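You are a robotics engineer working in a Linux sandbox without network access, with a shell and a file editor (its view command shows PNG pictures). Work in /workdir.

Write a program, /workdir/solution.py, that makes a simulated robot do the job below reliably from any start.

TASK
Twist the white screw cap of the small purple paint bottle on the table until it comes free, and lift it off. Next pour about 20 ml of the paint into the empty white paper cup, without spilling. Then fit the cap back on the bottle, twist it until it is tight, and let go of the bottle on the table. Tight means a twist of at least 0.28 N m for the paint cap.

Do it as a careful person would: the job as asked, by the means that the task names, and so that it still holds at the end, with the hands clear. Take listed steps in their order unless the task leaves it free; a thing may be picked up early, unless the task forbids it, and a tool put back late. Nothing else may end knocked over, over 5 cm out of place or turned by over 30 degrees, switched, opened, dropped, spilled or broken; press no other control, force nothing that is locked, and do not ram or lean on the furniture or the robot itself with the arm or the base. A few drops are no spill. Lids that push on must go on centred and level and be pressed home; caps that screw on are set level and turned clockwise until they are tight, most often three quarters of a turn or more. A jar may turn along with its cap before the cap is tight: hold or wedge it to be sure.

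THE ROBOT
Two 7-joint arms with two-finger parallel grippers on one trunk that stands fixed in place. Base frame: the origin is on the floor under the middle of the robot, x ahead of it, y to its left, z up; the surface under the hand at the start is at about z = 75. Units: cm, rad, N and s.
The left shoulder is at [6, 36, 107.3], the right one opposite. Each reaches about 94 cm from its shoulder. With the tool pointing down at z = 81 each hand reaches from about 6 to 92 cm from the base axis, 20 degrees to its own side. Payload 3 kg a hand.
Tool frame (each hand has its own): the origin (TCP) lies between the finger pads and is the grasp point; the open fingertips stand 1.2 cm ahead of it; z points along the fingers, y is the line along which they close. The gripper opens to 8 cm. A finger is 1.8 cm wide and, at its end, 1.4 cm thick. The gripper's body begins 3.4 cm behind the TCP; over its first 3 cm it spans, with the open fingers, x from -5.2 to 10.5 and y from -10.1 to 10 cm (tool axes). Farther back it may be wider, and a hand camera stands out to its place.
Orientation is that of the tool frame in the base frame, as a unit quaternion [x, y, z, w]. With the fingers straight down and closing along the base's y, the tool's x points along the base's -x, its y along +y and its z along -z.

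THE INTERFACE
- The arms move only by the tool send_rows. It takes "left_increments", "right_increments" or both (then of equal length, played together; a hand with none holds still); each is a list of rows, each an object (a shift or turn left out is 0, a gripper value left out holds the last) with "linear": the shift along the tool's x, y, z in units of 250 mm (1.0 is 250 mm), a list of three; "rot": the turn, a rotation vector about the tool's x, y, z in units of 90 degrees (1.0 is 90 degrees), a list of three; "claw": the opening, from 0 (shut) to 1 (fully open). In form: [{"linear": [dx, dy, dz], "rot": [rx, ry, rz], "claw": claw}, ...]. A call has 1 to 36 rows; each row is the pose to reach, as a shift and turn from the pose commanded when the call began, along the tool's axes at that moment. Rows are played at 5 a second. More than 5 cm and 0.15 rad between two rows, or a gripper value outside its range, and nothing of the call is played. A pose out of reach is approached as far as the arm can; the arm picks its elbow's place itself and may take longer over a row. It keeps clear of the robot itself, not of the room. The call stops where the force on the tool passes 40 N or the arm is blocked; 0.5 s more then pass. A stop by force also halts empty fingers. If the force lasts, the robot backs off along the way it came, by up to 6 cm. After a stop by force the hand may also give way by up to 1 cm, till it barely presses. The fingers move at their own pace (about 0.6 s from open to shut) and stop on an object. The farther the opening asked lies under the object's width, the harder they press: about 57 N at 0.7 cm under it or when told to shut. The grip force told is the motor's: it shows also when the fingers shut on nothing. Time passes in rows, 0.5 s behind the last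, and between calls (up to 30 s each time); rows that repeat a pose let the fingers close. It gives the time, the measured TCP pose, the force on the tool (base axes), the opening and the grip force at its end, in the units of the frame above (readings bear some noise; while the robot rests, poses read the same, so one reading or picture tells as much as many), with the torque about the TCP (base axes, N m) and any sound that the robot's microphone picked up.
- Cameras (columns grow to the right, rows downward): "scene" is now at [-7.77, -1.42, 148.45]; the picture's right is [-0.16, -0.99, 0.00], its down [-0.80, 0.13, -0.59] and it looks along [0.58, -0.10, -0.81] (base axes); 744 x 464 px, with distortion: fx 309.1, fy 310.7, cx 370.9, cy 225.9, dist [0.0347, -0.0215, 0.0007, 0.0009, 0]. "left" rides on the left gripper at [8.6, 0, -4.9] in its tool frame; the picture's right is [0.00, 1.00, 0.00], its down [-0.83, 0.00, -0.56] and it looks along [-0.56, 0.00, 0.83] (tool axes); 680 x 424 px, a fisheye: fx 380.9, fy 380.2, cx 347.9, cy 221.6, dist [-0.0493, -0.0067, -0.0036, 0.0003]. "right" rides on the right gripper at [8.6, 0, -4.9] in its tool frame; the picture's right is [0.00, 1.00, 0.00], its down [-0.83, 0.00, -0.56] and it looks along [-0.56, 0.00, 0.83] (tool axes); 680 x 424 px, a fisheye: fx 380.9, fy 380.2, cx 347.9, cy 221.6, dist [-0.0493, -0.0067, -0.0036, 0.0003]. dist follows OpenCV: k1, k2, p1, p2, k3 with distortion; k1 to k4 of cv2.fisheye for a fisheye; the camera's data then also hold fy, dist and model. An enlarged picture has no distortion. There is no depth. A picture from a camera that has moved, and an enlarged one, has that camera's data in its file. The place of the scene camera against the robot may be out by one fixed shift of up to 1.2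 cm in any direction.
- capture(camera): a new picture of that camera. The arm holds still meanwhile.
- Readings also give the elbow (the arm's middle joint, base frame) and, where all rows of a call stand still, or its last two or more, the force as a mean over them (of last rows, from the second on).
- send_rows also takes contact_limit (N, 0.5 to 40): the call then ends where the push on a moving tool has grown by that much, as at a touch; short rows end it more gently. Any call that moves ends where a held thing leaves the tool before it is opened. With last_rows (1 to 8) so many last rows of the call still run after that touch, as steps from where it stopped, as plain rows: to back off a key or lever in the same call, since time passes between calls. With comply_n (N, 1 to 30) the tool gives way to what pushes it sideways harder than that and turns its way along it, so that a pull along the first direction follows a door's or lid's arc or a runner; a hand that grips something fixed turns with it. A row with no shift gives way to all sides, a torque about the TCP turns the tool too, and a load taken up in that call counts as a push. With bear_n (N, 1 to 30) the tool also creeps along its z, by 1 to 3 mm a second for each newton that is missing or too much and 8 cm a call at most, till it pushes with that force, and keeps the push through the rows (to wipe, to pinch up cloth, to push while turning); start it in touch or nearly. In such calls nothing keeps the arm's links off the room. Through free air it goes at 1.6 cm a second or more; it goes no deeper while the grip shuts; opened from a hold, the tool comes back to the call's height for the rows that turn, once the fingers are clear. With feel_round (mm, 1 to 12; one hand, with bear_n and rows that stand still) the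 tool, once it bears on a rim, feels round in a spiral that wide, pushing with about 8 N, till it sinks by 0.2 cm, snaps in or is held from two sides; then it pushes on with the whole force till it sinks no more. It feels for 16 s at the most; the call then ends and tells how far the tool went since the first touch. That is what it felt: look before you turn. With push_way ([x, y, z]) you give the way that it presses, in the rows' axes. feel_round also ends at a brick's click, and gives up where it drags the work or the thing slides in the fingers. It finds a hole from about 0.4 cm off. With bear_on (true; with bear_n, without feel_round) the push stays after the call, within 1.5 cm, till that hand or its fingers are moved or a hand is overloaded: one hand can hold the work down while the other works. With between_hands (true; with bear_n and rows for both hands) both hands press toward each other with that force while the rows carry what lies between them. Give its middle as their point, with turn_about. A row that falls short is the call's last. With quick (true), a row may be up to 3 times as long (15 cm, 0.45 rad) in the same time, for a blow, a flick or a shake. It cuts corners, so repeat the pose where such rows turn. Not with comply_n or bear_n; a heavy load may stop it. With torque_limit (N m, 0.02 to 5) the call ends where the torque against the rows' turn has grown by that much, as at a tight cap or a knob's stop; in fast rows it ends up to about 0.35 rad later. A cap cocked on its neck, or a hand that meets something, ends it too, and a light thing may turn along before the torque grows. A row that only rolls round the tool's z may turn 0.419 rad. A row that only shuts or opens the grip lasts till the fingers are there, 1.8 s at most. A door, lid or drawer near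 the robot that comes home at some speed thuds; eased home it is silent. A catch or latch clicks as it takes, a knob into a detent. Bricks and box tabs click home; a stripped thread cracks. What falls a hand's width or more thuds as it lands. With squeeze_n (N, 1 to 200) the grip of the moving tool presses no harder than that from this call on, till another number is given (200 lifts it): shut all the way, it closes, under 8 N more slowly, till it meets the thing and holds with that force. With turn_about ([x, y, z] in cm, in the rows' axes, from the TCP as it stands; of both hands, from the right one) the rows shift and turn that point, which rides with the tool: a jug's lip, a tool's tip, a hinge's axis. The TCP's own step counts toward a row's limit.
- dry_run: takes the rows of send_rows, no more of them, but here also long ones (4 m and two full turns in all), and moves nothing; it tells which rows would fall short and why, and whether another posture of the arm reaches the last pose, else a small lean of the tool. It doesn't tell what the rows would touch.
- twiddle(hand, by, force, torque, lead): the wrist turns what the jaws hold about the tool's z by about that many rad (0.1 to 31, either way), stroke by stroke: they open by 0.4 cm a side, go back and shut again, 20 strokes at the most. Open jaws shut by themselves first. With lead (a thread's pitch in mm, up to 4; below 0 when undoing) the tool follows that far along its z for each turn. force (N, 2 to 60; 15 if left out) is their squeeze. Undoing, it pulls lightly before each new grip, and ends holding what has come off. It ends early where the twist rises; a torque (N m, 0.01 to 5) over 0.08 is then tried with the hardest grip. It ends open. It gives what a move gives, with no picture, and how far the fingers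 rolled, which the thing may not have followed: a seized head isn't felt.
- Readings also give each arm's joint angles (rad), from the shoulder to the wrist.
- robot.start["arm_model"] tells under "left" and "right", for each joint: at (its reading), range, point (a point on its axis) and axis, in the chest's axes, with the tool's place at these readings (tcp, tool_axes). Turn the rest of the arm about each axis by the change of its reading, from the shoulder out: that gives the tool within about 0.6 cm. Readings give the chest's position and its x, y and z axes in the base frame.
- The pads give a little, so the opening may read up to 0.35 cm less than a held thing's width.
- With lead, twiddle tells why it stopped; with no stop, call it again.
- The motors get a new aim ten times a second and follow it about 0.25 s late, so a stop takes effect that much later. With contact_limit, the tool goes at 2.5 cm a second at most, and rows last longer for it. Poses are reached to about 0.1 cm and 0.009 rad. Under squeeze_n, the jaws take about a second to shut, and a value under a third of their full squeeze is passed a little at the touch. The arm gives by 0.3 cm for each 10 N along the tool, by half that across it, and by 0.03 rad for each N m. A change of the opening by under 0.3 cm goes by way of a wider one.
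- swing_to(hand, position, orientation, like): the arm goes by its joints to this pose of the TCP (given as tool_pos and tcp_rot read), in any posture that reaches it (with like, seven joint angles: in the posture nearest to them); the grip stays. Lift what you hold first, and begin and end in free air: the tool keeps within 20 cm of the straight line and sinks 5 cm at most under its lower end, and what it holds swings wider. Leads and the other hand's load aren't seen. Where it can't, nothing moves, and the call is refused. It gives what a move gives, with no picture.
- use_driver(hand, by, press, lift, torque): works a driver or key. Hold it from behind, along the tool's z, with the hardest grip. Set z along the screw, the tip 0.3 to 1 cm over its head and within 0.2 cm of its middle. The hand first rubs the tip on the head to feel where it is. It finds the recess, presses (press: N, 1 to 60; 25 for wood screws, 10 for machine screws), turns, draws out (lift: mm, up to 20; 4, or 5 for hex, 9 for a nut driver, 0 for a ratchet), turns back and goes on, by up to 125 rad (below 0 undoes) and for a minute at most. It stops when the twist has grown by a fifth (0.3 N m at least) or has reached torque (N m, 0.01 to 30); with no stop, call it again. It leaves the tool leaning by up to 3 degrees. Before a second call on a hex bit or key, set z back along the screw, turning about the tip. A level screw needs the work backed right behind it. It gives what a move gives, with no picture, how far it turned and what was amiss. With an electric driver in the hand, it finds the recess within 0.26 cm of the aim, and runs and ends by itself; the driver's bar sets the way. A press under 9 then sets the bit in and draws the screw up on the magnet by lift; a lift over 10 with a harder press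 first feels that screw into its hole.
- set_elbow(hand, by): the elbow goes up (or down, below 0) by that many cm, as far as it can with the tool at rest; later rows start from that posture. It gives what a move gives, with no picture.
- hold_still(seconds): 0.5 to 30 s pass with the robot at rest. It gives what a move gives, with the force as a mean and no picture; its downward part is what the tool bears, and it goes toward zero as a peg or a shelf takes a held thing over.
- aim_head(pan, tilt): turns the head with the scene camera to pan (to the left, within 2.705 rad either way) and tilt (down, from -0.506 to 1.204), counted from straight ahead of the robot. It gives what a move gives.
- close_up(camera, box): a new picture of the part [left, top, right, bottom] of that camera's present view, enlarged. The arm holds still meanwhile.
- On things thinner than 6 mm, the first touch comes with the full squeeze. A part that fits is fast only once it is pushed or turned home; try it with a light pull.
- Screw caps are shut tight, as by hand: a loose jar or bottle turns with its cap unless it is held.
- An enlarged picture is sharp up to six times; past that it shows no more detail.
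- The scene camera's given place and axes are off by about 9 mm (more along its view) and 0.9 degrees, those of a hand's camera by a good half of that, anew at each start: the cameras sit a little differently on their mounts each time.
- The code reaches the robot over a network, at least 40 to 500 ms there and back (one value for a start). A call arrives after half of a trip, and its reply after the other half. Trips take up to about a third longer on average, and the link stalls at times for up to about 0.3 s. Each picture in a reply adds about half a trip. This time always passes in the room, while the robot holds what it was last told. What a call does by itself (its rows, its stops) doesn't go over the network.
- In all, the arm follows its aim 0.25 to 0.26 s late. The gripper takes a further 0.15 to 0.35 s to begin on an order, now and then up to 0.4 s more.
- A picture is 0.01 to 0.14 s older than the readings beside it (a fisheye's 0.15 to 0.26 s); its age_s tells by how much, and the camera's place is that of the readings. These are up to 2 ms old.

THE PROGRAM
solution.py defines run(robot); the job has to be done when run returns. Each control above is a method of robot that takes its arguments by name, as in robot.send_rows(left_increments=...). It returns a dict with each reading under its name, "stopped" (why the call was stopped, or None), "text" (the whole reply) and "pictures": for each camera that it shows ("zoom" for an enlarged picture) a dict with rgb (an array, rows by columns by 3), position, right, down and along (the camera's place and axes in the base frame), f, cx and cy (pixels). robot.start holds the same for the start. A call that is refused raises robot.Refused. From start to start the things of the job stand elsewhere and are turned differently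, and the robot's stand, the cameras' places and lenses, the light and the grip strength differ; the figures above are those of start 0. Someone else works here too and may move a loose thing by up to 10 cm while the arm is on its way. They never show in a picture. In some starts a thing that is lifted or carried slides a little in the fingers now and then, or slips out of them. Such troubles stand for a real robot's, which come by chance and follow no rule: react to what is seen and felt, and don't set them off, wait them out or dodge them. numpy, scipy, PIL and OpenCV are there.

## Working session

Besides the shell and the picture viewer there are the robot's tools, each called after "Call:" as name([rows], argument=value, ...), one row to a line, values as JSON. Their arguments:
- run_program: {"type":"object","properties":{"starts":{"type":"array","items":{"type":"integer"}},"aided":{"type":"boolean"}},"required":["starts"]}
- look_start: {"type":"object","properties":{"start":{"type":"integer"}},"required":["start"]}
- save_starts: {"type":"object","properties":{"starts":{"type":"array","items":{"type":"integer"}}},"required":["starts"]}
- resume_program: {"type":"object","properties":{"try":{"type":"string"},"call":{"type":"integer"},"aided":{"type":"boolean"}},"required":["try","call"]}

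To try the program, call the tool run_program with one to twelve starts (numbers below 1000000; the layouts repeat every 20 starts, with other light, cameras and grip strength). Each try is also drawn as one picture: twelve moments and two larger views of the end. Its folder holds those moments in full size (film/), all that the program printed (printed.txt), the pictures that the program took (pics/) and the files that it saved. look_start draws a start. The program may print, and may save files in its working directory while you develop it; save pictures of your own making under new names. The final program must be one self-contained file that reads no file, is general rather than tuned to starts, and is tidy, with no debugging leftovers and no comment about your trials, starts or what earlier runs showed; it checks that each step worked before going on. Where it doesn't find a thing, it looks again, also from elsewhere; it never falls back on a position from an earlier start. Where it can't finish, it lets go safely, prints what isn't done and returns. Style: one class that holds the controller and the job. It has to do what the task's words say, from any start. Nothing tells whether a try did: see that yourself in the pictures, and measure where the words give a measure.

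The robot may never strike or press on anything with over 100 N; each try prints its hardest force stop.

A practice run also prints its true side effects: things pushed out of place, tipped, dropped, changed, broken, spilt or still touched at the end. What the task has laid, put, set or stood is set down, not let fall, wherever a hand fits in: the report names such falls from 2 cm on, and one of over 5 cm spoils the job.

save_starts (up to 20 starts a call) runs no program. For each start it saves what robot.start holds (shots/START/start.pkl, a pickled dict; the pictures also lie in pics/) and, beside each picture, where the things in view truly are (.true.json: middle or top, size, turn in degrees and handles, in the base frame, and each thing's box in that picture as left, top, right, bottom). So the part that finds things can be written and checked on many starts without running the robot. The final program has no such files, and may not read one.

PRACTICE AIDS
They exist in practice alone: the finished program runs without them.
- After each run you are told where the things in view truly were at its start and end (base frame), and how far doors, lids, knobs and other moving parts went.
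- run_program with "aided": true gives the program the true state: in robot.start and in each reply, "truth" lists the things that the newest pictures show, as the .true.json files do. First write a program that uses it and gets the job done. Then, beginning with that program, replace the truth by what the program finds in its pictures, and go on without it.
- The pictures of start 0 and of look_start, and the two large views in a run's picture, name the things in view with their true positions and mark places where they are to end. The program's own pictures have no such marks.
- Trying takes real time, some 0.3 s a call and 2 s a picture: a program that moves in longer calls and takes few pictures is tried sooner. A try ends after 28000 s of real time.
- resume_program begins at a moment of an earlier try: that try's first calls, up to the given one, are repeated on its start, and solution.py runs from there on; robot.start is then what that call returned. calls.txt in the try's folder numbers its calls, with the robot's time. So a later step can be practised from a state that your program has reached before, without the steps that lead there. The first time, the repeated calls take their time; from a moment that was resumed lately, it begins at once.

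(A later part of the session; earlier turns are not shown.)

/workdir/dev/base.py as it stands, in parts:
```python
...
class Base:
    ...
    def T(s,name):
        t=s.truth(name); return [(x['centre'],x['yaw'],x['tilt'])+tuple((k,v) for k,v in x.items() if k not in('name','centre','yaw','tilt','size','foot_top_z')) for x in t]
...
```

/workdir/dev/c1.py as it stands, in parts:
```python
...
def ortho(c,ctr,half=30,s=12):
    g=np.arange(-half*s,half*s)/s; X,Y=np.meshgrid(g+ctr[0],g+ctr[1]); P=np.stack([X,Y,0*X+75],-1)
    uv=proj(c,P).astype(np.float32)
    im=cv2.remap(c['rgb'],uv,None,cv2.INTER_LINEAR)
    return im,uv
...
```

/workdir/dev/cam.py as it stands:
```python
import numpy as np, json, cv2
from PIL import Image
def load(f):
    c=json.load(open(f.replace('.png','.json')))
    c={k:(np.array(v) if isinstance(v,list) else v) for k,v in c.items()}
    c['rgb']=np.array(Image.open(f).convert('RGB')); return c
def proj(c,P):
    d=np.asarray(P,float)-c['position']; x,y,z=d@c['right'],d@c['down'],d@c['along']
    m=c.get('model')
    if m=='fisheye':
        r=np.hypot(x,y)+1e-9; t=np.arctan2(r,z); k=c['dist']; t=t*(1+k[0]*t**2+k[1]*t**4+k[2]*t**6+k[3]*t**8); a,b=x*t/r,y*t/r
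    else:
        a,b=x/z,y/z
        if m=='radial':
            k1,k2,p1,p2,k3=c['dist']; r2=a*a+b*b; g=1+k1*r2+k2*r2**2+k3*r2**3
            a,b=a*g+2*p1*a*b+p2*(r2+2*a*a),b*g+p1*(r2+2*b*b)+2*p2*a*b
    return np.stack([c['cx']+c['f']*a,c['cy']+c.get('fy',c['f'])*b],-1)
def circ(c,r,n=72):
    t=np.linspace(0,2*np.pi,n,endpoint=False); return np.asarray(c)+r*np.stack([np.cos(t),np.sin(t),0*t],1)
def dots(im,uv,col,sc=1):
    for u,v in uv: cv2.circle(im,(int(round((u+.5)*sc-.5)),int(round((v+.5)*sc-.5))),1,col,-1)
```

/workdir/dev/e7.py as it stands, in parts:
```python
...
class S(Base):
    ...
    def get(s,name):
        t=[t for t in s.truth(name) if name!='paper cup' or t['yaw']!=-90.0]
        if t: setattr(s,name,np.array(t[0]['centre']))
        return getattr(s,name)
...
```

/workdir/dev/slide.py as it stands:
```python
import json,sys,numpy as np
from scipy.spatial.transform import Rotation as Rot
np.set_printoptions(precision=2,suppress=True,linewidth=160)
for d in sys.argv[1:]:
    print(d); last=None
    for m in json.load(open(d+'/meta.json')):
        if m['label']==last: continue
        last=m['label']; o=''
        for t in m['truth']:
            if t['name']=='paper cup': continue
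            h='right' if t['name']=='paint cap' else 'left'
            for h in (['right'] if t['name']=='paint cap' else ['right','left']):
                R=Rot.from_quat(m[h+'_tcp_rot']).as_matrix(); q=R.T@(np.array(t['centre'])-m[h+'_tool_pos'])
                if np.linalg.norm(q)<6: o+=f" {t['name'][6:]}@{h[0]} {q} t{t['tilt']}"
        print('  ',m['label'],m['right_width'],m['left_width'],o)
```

```bash
cd /workdir; grep -c "DROP\|FEEL\|MOVED\|ABORT" runs/008*/printed.txt; grep -h "DROP\|FEEL\|MOVED\|ABORT" runs/008*/printed.txt | cut -c1-100; for s in 2 6 13 17; do echo == $s; grep "^roll" runs/008_start$s/printed.txt | cut -c1-330 | sed 's/stopped in row/row/; s/the commanded pose[^[]*//' | head -9; done; python3 dev/slide.py runs/008_start{2,5,6,7,9,10,13,17} | grep "runs\|lifted\|inhand\|back\|mouth2"
```

```text
runs/008_start10/printed.txt:0
runs/008_start13/printed.txt:0
runs/008_start17/printed.txt:0
runs/008_start2/printed.txt:0
runs/008_start5/printed.txt:0
runs/008_start6/printed.txt:0
runs/008_start7/printed.txt:0
runs/008_start9/printed.txt:0
== 2
roll 25 -5.36 None [46.93, 0.08, 93.88] yaw -114 q7 -3.513 T -0.02 0.0 F [0.6, -0.7, -0.5] w 2.58 3.18 [([46.9, 0.1, 88.8], 60.0, 1)] [([47.0, 0.2, 93.3], 8.0, 1)] []
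roll 68 5.34 row 21 (right hand): the torque grew by the amount asked; [46.79, 0.12, 93.52] yaw -9 q7 0.939 T -0.21 0.19 F [2.0, 1.1, -0.3] w 2.58 3.16 [([46.8, 0.1, 88.8], 58.0, 0)] [([46.8, 0.1, 92.8], 117.0, 0)] []
roll 69 0.04 None [46.79, 0.09, 93.51] yaw -10 q7 0.963 T 0.08 -0.12 F [0.0, 1.0, -0.1] w 2.58 3.16 [([46.8, 0.1, 88.7], 57.0, 0)] [([46.8, 0.1, 92.8], 115.0, 0)] []
roll 70 0.04 None [46.8, 0.11, 93.51] yaw -13 q7 1.004 T 0.32 -0.29 F [0.3, 0.5, -0.4] w 2.58 3.16 [([46.8, 0.1, 88.8], 57.0, 0)] [([46.8, 0.1, 92.8], 113.0, 0)] []
roll 71 0.04 None [46.78, 0.12, 93.49] yaw -15 q7 1.049 T 0.3 -0.34 F [0.1, -0.1, -0.2] w 2.58 3.16 [([46.8, 0.1, 88.7], 57.0, 0)] [([46.8, 0.1, 92.7], 111.0, 0)] []
roll 72 0.04 None [46.77, 0.12, 93.49] yaw -17 q7 1.091 T 0.41 -0.39 F [-0.8, -0.3, 0.7] w 2.58 3.16 [([46.8, 0.1, 88.7], 57.0, 0)] [([46.7, 0.1, 92.7], 108.0, 0)] []
roll 73 0.04 None [46.78, 0.18, 93.51] yaw -20 q7 1.133 T 0.46 -0.43 F [0.1, -1.5, -0.1] w 2.58 3.16 [([46.8, 0.2, 88.7], 57.0, 0)] [([46.8, 0.2, 92.7], 106.0, 0)] []
== 6
roll 25 -5.36 None [46.99, -0.06, 93.81] yaw -115 q7 -3.482 T -0.02 0.0 F [-0.1, -1.5, 0.1] w 2.55 3.24 [([46.9, -0.3, 88.9], 34.0, 0)] [([46.9, -0.2, 93.3], -19.0, 0)] []
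roll 68 5.34 row 21 (right hand): the torque grew by the amount asked; [47.07, -0.23, 93.4] yaw -7 q7 0.391 T -0.2 0.2 F [1.7, 0.8, -0.1] w 2.59 3.24 [([47.0, -0.2, 88.7], 34.0, 0)] [([47.0, -0.2, 92.8], 90.0, 0)] []
roll 69 0.04 None [47.06, -0.24, 93.41] yaw -10 q7 0.422 T 0.25 -0.25 F [0.1, -0.3, -0.2] w 2.59 3.24 [([47.0, -0.3, 88.7], 34.0, 0)] [([47.0, -0.2, 92.8], 88.0, 0)] []
roll 70 0.04 None [47.1, -0.22, 93.4] yaw -12 q7 0.463 T 0.35 -0.32 F [-1.3, -0.7, 0.5] w 2.59 3.24 [([47.0, -0.2, 88.7], 34.0, 0)] [([47.0, -0.2, 92.8], 85.0, 0)] []
roll 71 0.04 None [47.03, -0.25, 93.4] yaw -14 q7 0.497 T 0.36 -0.32 F [-1.7, -0.4, -0.1] w 2.59 3.24 [([47.0, -0.3, 88.7], 34.0, 0)] [([47.0, -0.2, 92.8], 83.0, 0)] []
roll 72 0.04 None [47.02, -0.25, 93.39] yaw -16 q7 0.529 T 0.35 -0.41 F [-0.1, -0.4, 0.3] w 2.59 3.24 [([47.0, -0.3, 88.7], 34.0, 0)] [([47.0, -0.2, 92.8], 81.0, 0)] []
roll 73 0.04 None [47.09, -0.24, 93.39] yaw -19 q7 0.567 T 0.46 -0.47 F [-1.8, -0.9, 0.5] w 2.59 3.24 [([47.0, -0.2, 88.7], 34.0, 0)] [([47.0, -0.2, 92.7], 78.0, 0)] []
== 13
roll 25 -5.36 None [47.02, -0.0, 93.88] yaw -115 q7 -3.54 T -0.03 -0.01 F [0.3, -1.1, 0.1] w 2.57 3.21 [([47.0, 0.0, 89.0], 101.0, 0)] [([47.0, 0.0, 93.4], 48.0, 0)] []
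roll 68 5.34 row 21 (right hand): the torque grew by the amount asked; [47.17, -0.01, 93.61] yaw -9 q7 0.925 T -0.15 0.16 F [0.9, -0.6, -0.6] w 2.6 3.22 [([47.2, 0.0, 89.0], 100.0, 1)] [([47.2, 0.0, 93.0], 154.0, 1)] []
roll 69 0.04 None [47.15, 0.0, 93.58] yaw -11 q7 0.969 T 0.26 -0.22 F [-0.7, 0.6, 0.4] w 2.6 3.22 [([47.2, 0.0, 89.0], 100.0, 0)] [([47.1, 0.0, 93.0], 152.0, 0)] []
roll 70 0.04 None [47.13, -0.02, 93.59] yaw -14 q7 1.011 T 0.31 -0.27 F [1.1, 0.2, -1.3] w 2.6 3.22 [([47.2, 0.0, 89.0], 100.0, 0)] [([47.1, 0.0, 93.0], 149.0, 0)] []
roll 71 0.04 None [47.13, -0.03, 93.63] yaw -16 q7 1.045 T 0.35 -0.35 F [-0.3, 0.8, -0.8] w 2.6 3.22 [([47.1, 0.0, 89.0], 100.0, 0)] [([47.1, 0.0, 93.0], 147.0, 0)] []
roll 72 0.04 None [47.13, -0.05, 93.62] yaw -18 q7 1.087 T 0.33 -0.37 F [0.7, 0.2, -1.7] w 2.6 3.18 [([47.1, -0.1, 89.0], 98.0, 0)] [([47.1, -0.1, 93.0], 145.0, 0)] []
roll 73 0.04 None [47.14, -0.05, 93.62] yaw -20 q7 1.121 T 0.26 -0.29 F [0.2, -1.5, -1.6] w 2.6 3.18 [([47.1, -0.1, 89.0], 96.0, 0)] [([47.1, -0.1, 93.0], 143.0, 0)] []
roll 74 0.04 None [47.14, -0.03, 93.57] yaw -22 q7 1.162 T 0.21 -0.24 F [-0.4, 0.2, -0.7] w 2.6 3.15 [([47.1, 0.0, 88.9], 93.0, 0)] [([47.1, 0.0, 93.0], 140.0, 0)] []
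roll 75 0.04 None [47.13, -0.01, 93.58] yaw -25 q7 1.199 T 0.35 -0.39 F [-1.2, 0.1, -0.3] w 2.6 3.14 [([47.1, 0.0, 89.0], 92.0, 0)] [([47.1, 0.0, 93.0], 138.0, 0)] []
== 17
roll 25 -5.36 None [47.04, -0.12, 93.93] yaw -115 q7 -3.529 T -0.01 0.03 F [0.3, 0.7, -0.2] w 2.58 3.11 [([47.1, 0.0, 88.9], 88.0, 1)] [([47.1, 0.0, 93.4], 31.0, 0)] []
roll 68 5.34 None [47.09, 0.3, 93.8] yaw -61 q7 1.822 T -0.05 -0.02 F [-1.5, -0.7, -0.4] w 2.6 3.14 [([47.0, 0.3, 88.2], 89.0, 0)] [([47.1, 0.2, 93.0], 97.0, 0)] []
roll 70 -5.32 None [47.13, 0.35, 93.86] yaw -116 q7 -3.358 T -0.01 0.03 F [-0.8, 0.5, -0.5] w 4.06 3.14 [([47.0, 0.3, 88.2], 89.0, 0)] [([47.0, 0.3, 92.5], 97.0, 0)] []
roll 72 5.34 row 21 (right hand): the torque grew by the amount asked; [46.99, 0.34, 93.56] yaw -10 q7 0.949 T -0.19 0.2 F [0.9, -0.2, -0.2] w 2.56 3.14 [([47.1, 0.3, 88.2], 89.0, 0)] [([47.1, 0.3, 92.2], -157.0, 0)] []
roll 73 0.04 None [46.97, 0.35, 93.54] yaw -11 q7 0.972 T 0.15 -0.15 F [-1.0, -1.1, 0.7] w 2.56 3.14 [([47.1, 0.3, 88.2], 89.0, 0)] [([47.1, 0.3, 92.2], -159.0, 0)] []
roll 74 0.04 None [46.94, 0.35, 93.52] yaw -14 q7 1.009 T 0.31 -0.28 F [-0.2, -1.0, 0.4] w 2.56 3.14 [([47.0, 0.3, 88.2], 89.0, 0)] [([47.0, 0.3, 92.2], -161.0, 0)] []
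roll 75 0.04 None [46.95, 0.34, 93.52] yaw -16 q7 1.047 T 0.35 -0.39 F [-0.3, -0.3, 0.9] w 2.56 3.14 [([47.0, 0.3, 88.2], 89.0, 0)] [([47.0, 0.3, 92.2], -163.0, 0)] []
roll 76 0.04 None [47.0, 0.36, 93.52] yaw -18 q7 1.086 T 0.4 -0.37 F [-0.9, 0.0, -0.8] w 2.56 3.14 [([47.1, 0.3, 88.2], 89.0, 0)] [([47.1, 0.3, 92.2], -165.0, 0)] []
roll 77 0.04 None [46.96, 0.36, 93.52] yaw -20 q7 1.121 T 0.43 -0.43 F [-0.3, -0.9, 0.2] w 2.56 3.14 [([47.0, 0.3, 88.2], 89.0, 0)] [([47.1, 0.3, 92.2], -167.0, 0)] []
runs/008_start2
   lifted 2.58 8.01  bottle@r [0.14 0.01 4.55] t0 cap@r [0.13 0.01 0.55] t0
   inhand0 2.58 3.17  bottle@l [-0.65  0.02 -0.33] t0 cap@r [0.1  0.   0.59] t0
   back 7.99 3.16  bottle@l [-0.67 -0.01 -0.25] t0
   inhand 2.58 3.16  bottle@l [-0.67 -0.01 -0.34] t0 cap@r [ 0.02 -0.02  0.7 ] t0
   mouth2 2.58 3.16  bottle@l [-0.66 -0.01 -0.34] t0 cap@r [ 0.01 -0.03  0.8 ] t0
   lifted2 2.58 8.0  bottle@r [0.04 0.02 4.72] t0 cap@r [0.02 0.04 0.72] t0
runs/008_start5
   lifted 2.6 7.98  bottle@r [ 0.09 -0.07  4.63] t0 cap@r [0.04 0.02 0.63] t0
   inhand0 2.6 3.15  bottle@l [-0.22  0.01  0.05] t0 cap@r [ 0.01 -0.01  0.6 ] t1
   back 8.01 3.12  bottle@l [-0.02 -0.05  0.11] t53
   back 8.01 3.1  bottle@l [0.32 0.   0.06] t0
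   inhand 2.58 3.1  bottle@l [0.32 0.   0.07] t0 cap@r [0.04 0.02 0.56] t0
   mouth2 2.61 3.1  bottle@l [0.33 0.   0.08] t0 cap@r [ 0.03 -0.03  0.59] t0
   lifted2 2.61 8.0  bottle@r [0.   0.05 4.62] t0 cap@r [0.   0.05 0.62] t0
runs/008_start6
   lifted 2.55 7.98  bottle@r [-0.15 -0.    4.44] t0 cap@r [-0.16 -0.02  0.44] t0
   inhand0 2.55 3.24  bottle@l [-0.56  0.02  0.18] t0 cap@r [-0.13 -0.05  0.47] t0
   back 7.98 3.24  bottle@l [-0.49  0.02  0.17] t0
   inhand 2.59 3.24  bottle@l [-0.48  0.02  0.17] t0 cap@r [ 0.05 -0.01  0.61] t0
   mouth2 2.59 3.24  bottle@l [-0.48  0.01  0.18] t0 cap@r [ 0.05 -0.06  0.64] t1
   lifted2 2.59 7.97  bottle@r [ 0.04 -0.04  4.63] t0 cap@r [0.07 0.03 0.63] t0
runs/008_start7
   lifted 2.57 7.99  bottle@r [-0.01  0.01  4.57] t0 cap@r [-0.01  0.02  0.57] t0
   inhand0 2.57 3.26  bottle@l [-0.31  0.04  0.1 ] t0 cap@r [0.   0.01 0.61] t0
   back 7.98 3.23  bottle@l [-0.31  0.02  0.13] t53
   back 7.98 3.23  bottle@l [-0.35 -0.02  0.09] t0
   inhand 2.56 3.23  bottle@l [-0.35 -0.02  0.09] t0 cap@r [0.   0.   0.71] t0
   mouth2 2.56 3.23  bottle@l [-0.35 -0.02  0.09] t0 cap@r [0.03 0.01 0.7 ] t0
   lifted2 2.56 8.02  bottle@r [ 0.03 -0.05  4.75] t0 cap@r [ 0.03 -0.05  0.75] t0
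runs/008_start9
   lifted 2.56 8.01  bottle@r [0.09 0.   4.6 ] t1 cap@r [0.11 0.01 0.6 ] t1
   inhand0 2.56 3.17  bottle@l [-0.44 -0.04 -0.01] t1 cap@r [0.11 0.02 0.55] t0
   back 8.0 3.17  bottle@l [-0.43  0.02 -0.01] t1
   inhand 2.56 3.17  bottle@l [-0.43  0.02 -0.01] t1 cap@r [-0.1  -0.05  0.74] t0
   mouth2 2.56 3.17  bottle@l [-0.43  0.01  0.  ] t1 cap@r [-0.14  0.03  0.72] t0
   lifted2 2.56 7.97  bottle@r [-0.11  0.03  4.81] t0 cap@r [-0.13  0.02  0.81] t0
runs/008_start10
   lifted 2.6 8.01  bottle@r [ 0.02 -0.03  4.52] t1 cap@r [ 0.02 -0.01  0.52] t1
   inhand0 2.6 3.22  bottle@l [-0.51  0.02 -0.04] t1 cap@r [-0.   -0.04  0.53] t1
   back 8.01 3.23  bottle@l [-0.43  0.02 -0.08] t54
   back 8.01 3.23  bottle@l [-0.46  0.03 -0.09] t0
   inhand 2.57 3.23  bottle@l [-0.46  0.03 -0.09] t0 cap@r [0.   0.07 0.62] t0
   mouth2 2.57 3.23  bottle@l [-0.46  0.03 -0.09] t0 cap@r [0.04 0.04 0.7 ] t0
   lifted2 2.57 8.01  bottle@r [ 0.04 -0.03  4.72] t0 cap@r [ 0.04 -0.02  0.72] t0
runs/008_start13
   lifted 2.57 7.99  bottle@r [ 0.08 -0.04  4.5 ] t0 cap@r [ 0.   -0.06  0.5 ] t0
   inhand0 2.57 3.21  bottle@l [-0.37  0.04 -0.06] t0 cap@r [ 0.07 -0.    0.48] t0
   back 8.01 3.21  bottle@l [-0.35 -0.01  0.01] t0
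   inhand 2.6 3.21  bottle@l [-0.35 -0.01  0.01] t0 cap@r [0.   0.06 0.59] t0
   mouth2 2.6 3.21  bottle@l [-0.4   0.04  0.  ] t0 cap@r [-0.03  0.01  0.64] t0
   lifted2 2.6 8.02  bottle@r [0.04 0.03 4.67] t0 cap@r [0.02 0.04 0.67] t0
runs/008_start17
   lifted 2.58 8.0  bottle@r [ 0.08 -0.    4.64] t0 cap@r [0.08 0.02 0.54] t0
   inhand0 2.58 3.14  bottle@l [-0.36  0.01  0.16] t0 cap@r [0.08 0.01 0.54] t0
   back 7.97 3.14  bottle@l [ 0.02 -0.01  0.14] t0
   inhand 2.55 3.14  bottle@l [0.03 0.03 0.15] t0 cap@r [-0.02 -0.02  0.7 ] t0
   mouth2 2.6 3.14  bottle@l [0.03 0.03 0.15] t0 cap@r [-0.08  0.    0.79] t0
   lifted2 2.56 7.97  bottle@r [-0.07 -0.01  5.33] t0 cap@r [-0.14  0.03  1.33] t0
```

```bash
cd /workdir/dev && cat > data.py <<'E'
import json,glob,numpy as np
from cam import load
from PIL import Image
def run(d):
    d=d if '/' in d else '/workdir/runs/'+d
    meta=json.load(open(d+'/meta.json')); fs=[f for f in sorted(glob.glob(d+'/pics/*.png')) if '/000_' not in f]
    out={}
    for m,f in zip(meta,fs):
        c=load(f); c['meta']=m; c['file']=f; out.setdefault(m['label'],[]).append(c)
    return out
def tr(c,name):
    t=[t for t in c['meta']['truth'] if t['name']==name and (name!='paper cup' or t['yaw']!=-90)]
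    return np.array(t[0]['centre']) if t else None
def sheet(ims,cols,w,out='/workdir/dev/v.png'):
    ims=[Image.fromarray(i) for i in ims]; ims=[i.resize((w,int(i.height*w/i.width)),Image.LANCZOS) for i in ims]; h=max(i.height for i in ims)
    M=Image.new('RGB',(w*cols,h*((len(ims)+cols-1)//cols)))
    for k,i in enumerate(ims): M.paste(i,(w*(k%cols),h*(k//cols)))
    M.save(out)
S8=['008_start%d'%s for s in (2,5,6,7,9,10,13,17)]
E
python3 - <<'E'
from data import *
R=run('008_start10')
sheet([c['rgb'] for k in ('capdown','cup','t50','t62','capnear','inhand','mouth','mouth2') for c in R[k]],3,540)
E
```

```text
(no output)
```

View /workdir/dev/v.png

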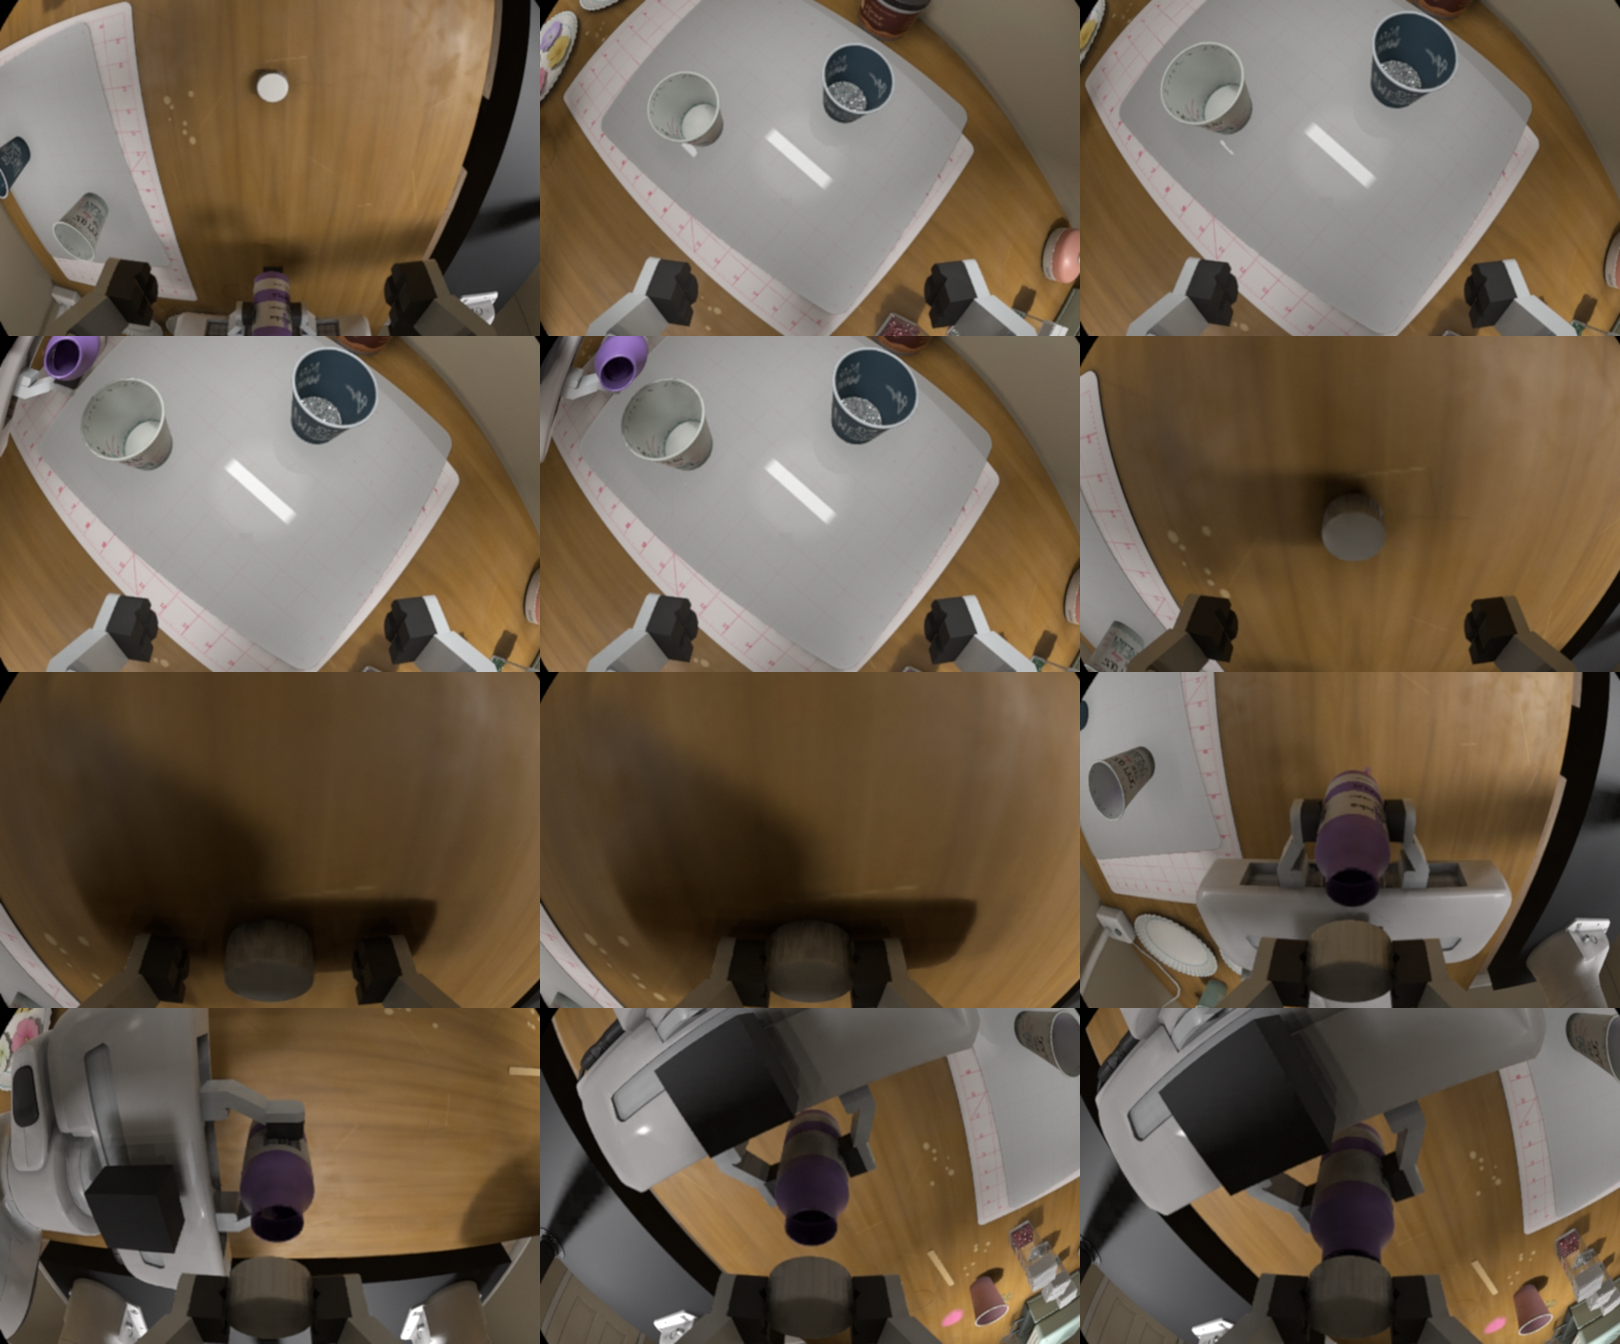

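```bash
cd /workdir/dev && cat > c2.py <<'E'
import sys,pickle,cv2
from data import *
from cam import proj
from c1 import ortho
from scipy.optimize import least_squares
from scipy.spatial.transform import Rotation as Rot
np.set_printoptions(precision=3,suppress=True,linewidth=160)
CAL={}
for d in S8:
    R=run(d); V=[c for k in('far','near','gripped','lifted','capdown','cup','capfar','mouth','end','lifted2') for c in R.get(k,[])]
    sift=cv2.SIFT_create(1500,contrastThreshold=.015,enable_precise_upscale=True); F=[]
    for c in V:
        c['rgb']=c['rgb'].copy(); c['rgb'][310:]=0
        im,uv=ortho(c,[70,-5],36)
        g=cv2.cvtColor(im,cv2.COLOR_RGB2GRAY); mask=cv2.erode((g>8).astype(np.uint8),np.ones((15,15)))
        k,de=sift.detectAndCompute(g,mask); p=np.array([x.pt for x in k]).reshape(-1,2); P=np.c_[p/12-36+[70,-5],np.full(len(p),75)]
        F.append((P,de))
    M=[]
    for i in range(len(V)):
        for j in range(i):
            if len(F[i][0])<5 or len(F[j][0])<5 or np.linalg.norm(V[i]['position']-V[j]['position'])<3: continue
            m=[a for a,b in cv2.BFMatcher().knnMatch(F[i][1],F[j][1],k=2) if a.distance<.8*b.distance]
            a=F[i][0][[x.queryIdx for x in m]]; b=F[j][0][[x.trainIdx for x in m]]
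            ok=np.linalg.norm(a-b,axis=1)<2.5
            if ok.sum()>5: M.append((i,j,a[ok][:60],b[ok][:60]))
    A=[np.array([c['right'],c['down'],c['along']]).T for c in V]
    def ray(i,P,x):
        d=P-V[i]['position']; d/=np.linalg.norm(d,axis=1)[:,None]
        return V[i]['position']+A[i]@x[:3], d@(A[i]@Rot.from_rotvec(x[3:]).as_matrix()@A[i].T).T
    def res(x):
        o=[]
        for i,j,a,b in M:
            p,u=ray(i,a,x); q,v=ray(j,b,x); n=np.cross(u,v); o.append(n@(p-q)/np.linalg.norm(np.cross(u,p-q),axis=1)/.0015)
        return np.concatenate(o+[x/[.4,.4,.5,.01,.01,.01]])
    r=least_squares(res,np.zeros(6),loss='soft_l1',x_scale=[1,1,1,.02,.02,.02]); r=least_squares(res,r.x,loss='cauchy',x_scale=[1,1,1,.02,.02,.02])
    sd=np.sqrt(np.diag(np.linalg.inv(r.jac.T@r.jac))); zs=[]
    for i,j,a,b in M:
        p,u=ray(i,a,r.x); q,v=ray(j,b,r.x); n=np.cross(u,v); t=(np.cross(q-p,v)*n).sum(1)/(n*n).sum(1); zs+=list(p[2]+t*u[:,2])
    print(d,len(zs),r.x[:3],np.degrees(r.x[3:]),'sd',sd[:3],np.degrees(sd[3:]),'med',round(np.median(abs(r.fun)),2),'z',np.percentile(zs,[20,50,80]))
    CAL[d]=r.x
pickle.dump(CAL,open('cal.pkl','wb'))
E
python3 c2.py
```

```text
008_start2 473 [-0.098 -0.053  0.952] [ 0.201 -0.056  0.011] sd [0.01  0.025 0.019] [0.032 0.019 0.029] med 0.64 z [74.943 75.178 75.585]
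008_start5 660 [-0.634 -0.09   0.453] [ 0.207 -0.052 -0.3  ] sd [0.007 0.037 0.06 ] [0.026 0.014 0.022] med 0.56 z [74.795 75.003 75.179]
008_start6 591 [-0.096 -0.269 -0.181] [0.521 0.53  0.348] sd [0.007 0.034 0.052] [0.033 0.015 0.024] med 0.53 z [74.823 74.951 75.279]
008_start7 1106 [ 0.547  0.219 -0.477] [-0.442  0.918 -0.05 ] sd [0.006 0.014 0.012] [0.019 0.011 0.016] med 0.62 z [74.794 74.95  75.086]
008_start9 929 [-0.523  0.443  1.301] [ 0.157  0.357 -0.218] sd [0.009 0.016 0.018] [0.019 0.017 0.019] med 0.68 z [74.886 75.09  75.335]
008_start10 669 [0.147 0.306 0.778] [-0.3    0.289 -0.127] sd [0.011 0.024 0.035] [0.028 0.025 0.028] med 0.78 z [74.789 75.003 75.693]
008_start13 596 [-0.202  0.238  1.063] [-0.56   0.072 -0.333] sd [0.009 0.025 0.03 ] [0.023 0.015 0.019] med 0.55 z [74.748 74.959 75.15 ]
008_start17 283 [ 0.278 -0.133  0.064] [0.318 0.178 0.218] sd [0.027 0.044 0.06 ] [0.04  0.048 0.048] med 0.41 z [74.898 75.067 76.153]
```

```bash
cd /workdir/dev && cat > vis.py <<'E'
import cv2
import numpy as np
from scipy.spatial.transform import Rotation

UP = np.array([0.0, 0.0, 1.0])


def unit(v):
    v = np.asarray(v, float)
    return v / (np.linalg.norm(v, axis=-1, keepdims=True) + 1e-12)


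def ring(height, radius, first=0, last=180, edge=1.0, purple=0.0, plain=0.0):
    angles = np.radians(np.arange(first + 7.5, last, 15))
    return [(height, radius, side * a, 0, 0, edge, purple, plain) for a in angles for side in (-1, 1)]


def tint(height, radius, first=0, last=180, **colour):
    return ring(height, radius, first, last, edge=0, **colour)


def flank(low, low_radius, high, high_radius, spacing=0.45):
    slope = (high_radius - low_radius) / (high - low)
    count = max(2, round((high - low) / spacing))
    heights = low + (np.arange(count) + 0.5) * (high - low) / count
    return [(h, low_radius + slope * (h - low), side, slope, 1, 1, 0, 0) for h in heights for side in (-1, 1)]


def camera_axes(picture):
    return np.column_stack([picture[k] for k in ("right", "down", "along")])


def to_pixels(picture, points):
    x, y, z = np.moveaxis(points, -1, 0)
    radius = np.hypot(x, y) + 1e-9
    if picture.get("model") == "fisheye":
        spread, terms = np.arctan2(radius, z), picture["dist"]
    else:
        spread, terms = np.minimum(radius / np.maximum(z, 1e-3), 1.8), picture.get("dist", ())[:2]
    scale = spread * np.polyval([*terms[::-1], 1], spread**2) / radius
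    return np.stack([picture["cx"] + picture["f"] * x * scale, picture["cy"] + picture.get("fy", picture["f"]) * y * scale], -1)


def project(picture, points):
    return to_pixels(picture, (points - np.asarray(picture["position"])) @ camera_axes(picture))


def sample(image, pixels):
    return cv2.remap(image, pixels.astype(np.float32), None, cv2.INTER_LINEAR)


def cues(picture, sigma=1.0, tau=.02):
    light = np.log(cv2.GaussianBlur(picture["rgb"].astype(np.float32), (0, 0), sigma) + 6)
    red, green, blue = np.moveaxis(light, -1, 0)
    channels = np.dstack([(red + green + blue) / 3, red - blue, red + blue - 2 * green])
    dy, dx = np.gradient(channels, axis=(0, 1))
    xx, yy, xy = (dx * dx).sum(2), (dy * dy).sum(2), (dx * dy).sum(2)
    strength = xx + yy + tau**2
    purple = np.clip((np.minimum(blue - green, 2 * (red - green)) - 0.1) / 0.2, 0, 1)
    plain = np.clip(1 - np.ptp(light, axis=2), 0, 1)
    return np.dstack([(yy - xx) / strength, -2 * xy / strength, purple, plain])


def trace(picture, shape, base, axis, mount=None):
    """Pixels and image directions of the shape's marks for K poses."""
    axes = camera_axes(picture)
    base, axis = (base - picture["position"]) @ axes, np.broadcast_to(axis, base.shape) @ axes
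    if mount is not None:
        base = base - mount[:, :3]
        base, axis = base - np.cross(mount[:, 3:], base), axis - np.cross(mount[:, 3:], axis)
    above = -(base * axis).sum(1, keepdims=True)
    front = -base - above * axis
    away = np.linalg.norm(front, axis=1, keepdims=True) + 1e-9
    front = front / away
    height, radius, angle, slope, is_flank = shape.T[:5]
    grazing = np.arccos(np.clip((radius + slope * (above - height)) / away, -1, 1))
    angle = np.where(is_flank, angle * grazing, angle)
    cos, sin, one = np.cos(angle), np.sin(angle), np.ones_like(angle)
    local = np.stack([front, np.cross(axis, front), axis], 1)
    points = base[:, None] + np.stack([radius * cos, radius * sin, height * one], -1) @ local
    along = np.where(is_flank[:, None], np.stack([slope * cos, slope * sin, one], -1), np.stack([-sin, cos, 0 * one], -1)) @ local
    pixels = to_pixels(picture, points)
    return pixels, unit(to_pixels(picture, points + 0.02 * along) - pixels)


def agreement(picture, cue, shape, base, axis, mount=None):
    pixels, way = trace(picture, shape, base, axis, mount)
    seen = sample(cue, pixels)
    u, v = way[..., 0], way[..., 1]
    edge = seen[..., 0] * (u * u - v * v) + seen[..., 1] * 2 * u * v
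    weights = shape.T[5:]
    return (edge @ weights[0] + seen[..., 2] @ weights[1] + seen[..., 3] @ weights[2]) / weights.clip(0).sum()
E
cat > ov.py <<'E'
from vis import *
from data import *
import pickle
np.set_printoptions(precision=2,suppress=True,linewidth=170)
CAL=pickle.load(open('/workdir/dev/cal.pkl','rb'))
def fix(c,x):
    A=camera_axes(c); B=A@Rotation.from_rotvec(x[3:]).as_matrix()
    return dict(c,position=c['position']+A@x[:3],right=B[:,0],down=B[:,1],along=B[:,2])
def overlay(c,shape,base,axis=UP,size=480,pad=12):
    shape=np.array(shape); uv=trace(c,shape,np.array([base],float),axis)[0][0]
    e=uv[shape[:,5]>0]; lo=e.min(0); hi=e.max(0); h=(hi-lo).max()/2+pad; m=(lo+hi)/2; s=size/2/h
    M=np.array([[s,0,size/2-s*m[0]],[0,s,size/2-s*m[1]]]); im=cv2.warpAffine(c['rgb'],M,(size,size),flags=cv2.INTER_CUBIC)
    im=(255*(im/max(1,np.percentile(im,99.5))).clip(0,1)**.8).astype(np.uint8)
    for p,w in zip(uv@M[:,:2].T+M[:,2],shape): cv2.circle(im,tuple(int(round(v)) for v in p),2 if size>400 else 1,(0,255,0) if w[5] else (255,0,0) if w[6:].sum()>0 else (0,200,255),-1)
    return im
E
python3 - <<'E'
from ov import *
body=flank(0,1.7,6.6,1.7)+sum((ring(h,1.7,0,75) for h in (0,.6,2,3.2,6)),[])+flank(6.7,1.7,7.3,1.5)
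capped=body+ring(7.6,1.35,0,75)+flank(7.6,1.35,9.1,1.35)+ring(9.1,1.35)
op=body+flank(7.3,1.5,7.8,1.15)+flank(7.9,1.15,8.8,1.15)+ring(8.8,1.15)
ims=[]
for d in ('008_start7','008_start9'):
    R=run(d)
    c=fix(R['near'][1],CAL[d]); ims.append(overlay(c,capped,tr(c,'paint bottle')-[0,0,4.4]))
    for k in (0,1): c=fix(R['mouth'][k],CAL[d]); ims.append(overlay(c,op,tr(c,'paint bottle')-[0,0,4.4]))
sheet(ims,3,480)
E
```

```text
(no output)
```

View /workdir/dev/v.png

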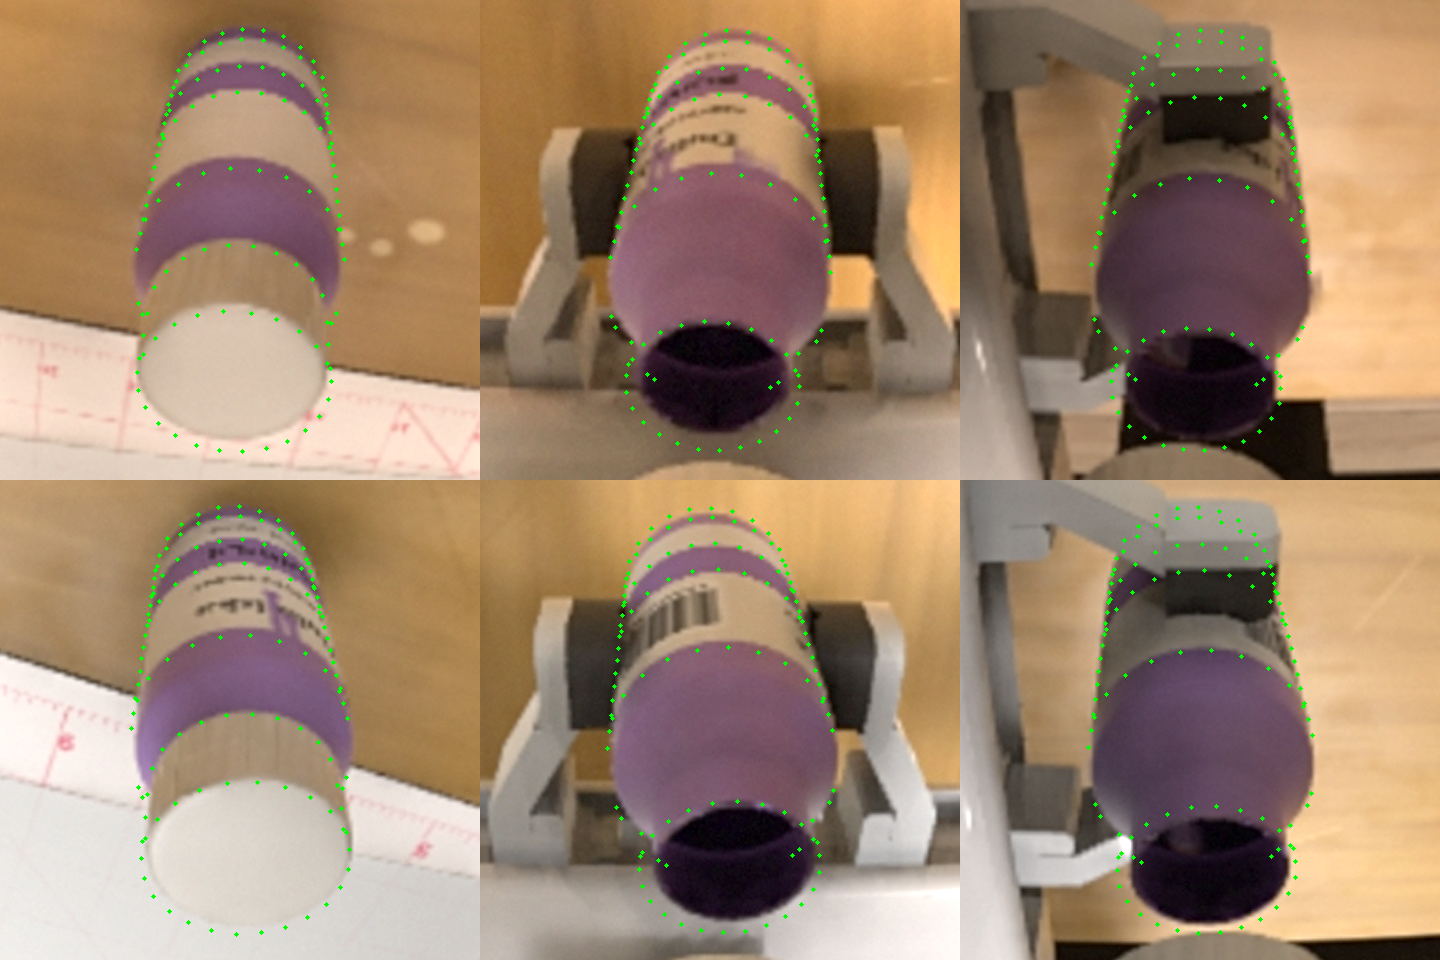

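```bash
cd /workdir/dev && cat > d1.py <<'E'
from ov import *
from scipy.optimize import minimize
sets={'capped':[],'open':[],'cap':[],'cup':[],'hand':[]}
for d in S8:
    R=run(d)
    def add(k,cs,name,dz,tau=.1):
        for c in cs:
            c=fix(c,CAL[d]); t=tr(c,name)
            if t is None: continue
            b=t-[0,0,dz]
            if k=='cap': b[2]=75
            if k=='cup': b[2]=75.3
            sets[k].append((c,cv2.GaussianBlur(cues(c,.7,tau),(0,0),.8),b[None]))
    add('capped',R['near'],'paint bottle',4.4); add('open',R['mouth']+R['mouth0'],'paint bottle',4.4); add('cap',R['capnear']+R['capdown'],'paint cap',.75); add('cup',R['cup']+R['far'],'paper cup',3.55,.05)
    add('hand',R['mouth'],'paint cap',.75)
def S(k,sh):
    sh=np.array(sh); return np.mean([agreement(c,q,sh,b,UP)[0] for c,q,b in sets[k]])
def scan(k,name,f,lo,hi,st=.03):
    xs=np.arange(lo,hi,st); s=np.array([S(k,f(x)) for x in xs]); pk=[i for i in range(1,len(s)-1) if s[i]>s[i-1] and s[i]>=s[i+1]]
    print(k,name,[(round(float(xs[i]),2),round(float(s[i]),2)) for i in pk])
def two(k,name,f,x0):
    r=minimize(lambda x:-S(k,f(*x)),x0,method='Nelder-Mead',options=dict(initial_simplex=np.array(x0)+np.array([[0,0],[.05,0],[0,.05]]),xatol=.005)); print(k,name,r.x,-r.fun)
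for k in('capped','open'):
    scan(k,'body r',lambda r:flank(0,r,6.5,r),1.5,1.9,.02)
    scan(k,'rings',lambda h:ring(h,1.68,0,60),-.5,6.5,.05)
    for h,sl in ((6.6,-.15),(6.9,-.4),(7.2,-.6),(7.5,-.6)): scan(k,'sh%s'%h,lambda r:flank(h-.1,r-sl*.1,h+.1,r+sl*.1),1.1,1.8)
scan('capped','cap r',lambda r:flank(7.9,r,8.9,r),1.2,1.5,.02)
scan('capped','cap low',lambda h:ring(h,1.32,0,75),7.3,8)
two('capped','cap top',ring,[9,1.3])
scan('capped','cap top front',lambda h:ring(h,1.3,0,75),8.6,9.4);scan('capped','cap top back',lambda h:ring(h,1.3,105,180),8.6,9.4)
scan('open','neck r',lambda r:flank(8,r,8.5,r),.9,1.3,.02)
two('open','mouth',ring,[8.7,1.05])
scan('open','front',lambda r:ring(8.8,r,0,75),.8,1.4);scan('open','back',lambda r:ring(8.8,r,105,180),.8,1.4)
for k in('cap','hand'):
    scan(k,'r',lambda r:flank(0,r,1.4,r),1.1,1.5,.02); scan(k,'low',lambda h:ring(h,1.32,0,75),-.5,.5); scan(k,'topf',lambda h:ring(h,1.3,0,75),1,2);scan(k,'topb',lambda h:ring(h,1.3,105,180),1,2)
scan('cup','rim side',lambda r:ring(7.05,r,60,120),2.7,3.5);scan('cup','rim f',lambda r:ring(7.05,r,0,45),2.7,3.5);scan('cup','rim b',lambda r:ring(7.05,r,135,180),2.7,3.5)
two('cup','wall',lambda a,b:flank(0,a,6.5,b),[2.2,3.]); scan('cup','base',lambda r:ring(0,r,0,75),1.9,2.6); scan('cup','floor',lambda h:ring(h,2.2,135,180),-.3,1.2)
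E
python3 d1.py
```

```text
capped body r [(1.7, 0.56)]
capped rings [(0.1, 0.7), (0.6, 0.62), (1.95, 0.64), (3.2, 0.63), (4.7, -0.01), (5.75, 0.57)]
capped sh6.6 [(1.34, 0.05), (1.67, 0.68)]
capped sh6.9 [(1.13, -0.03), (1.58, 0.39)]
capped sh7.2 []
capped sh7.5 []
open body r [(1.68, 0.54)]
open rings [(0.1, 0.26), (2.0, 0.4), (3.15, 0.4), (4.8, 0.12), (5.25, 0.18), (5.8, 0.46)]
open sh6.6 [(1.13, 0.02), (1.64, 0.61)]
open sh6.9 [(1.22, 0.19), (1.55, 0.54)]
open sh7.2 [(1.43, 0.03)]
open sh7.5 [(1.73, -0.03)]
capped cap r [(1.36, 0.41)]
capped cap low [(7.51, 0.57)]
capped cap top [8.98 1.33] 0.3139744283325804
capped cap top front [(8.96, 0.2)]
capped cap top back [(8.99, 0.38)]
open neck r [(0.98, 0.49)]
open mouth [8.73 0.96] 0.6697908106447694
open front [(1.01, 0.61)]
open back [(0.89, 0.71)]
cap r [(1.36, 0.5)]
cap low [(-0.11, 0.41), (0.28, 0.25)]
cap topf [(1.27, 0.35)]
cap topb [(1.33, 0.53)]
hand r [(1.3, 0.34)]
hand low [(-0.11, 0.43), (0.31, -0.0)]
hand topf [(1.42, 0.11), (1.87, 0.04)]
hand topb [(1.36, 0.27), (1.63, -0.0), (1.84, -0.0)]
cup rim side [(3.06, 0.41)]
cup rim f [(3.21, 0.52)]
cup rim b [(3.0, 0.45)]
cup wall [2.18 3.  ] 0.4880269573751992
cup base [(2.23, 0.74)]
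cup floor [(0.45, 0.52)]
```

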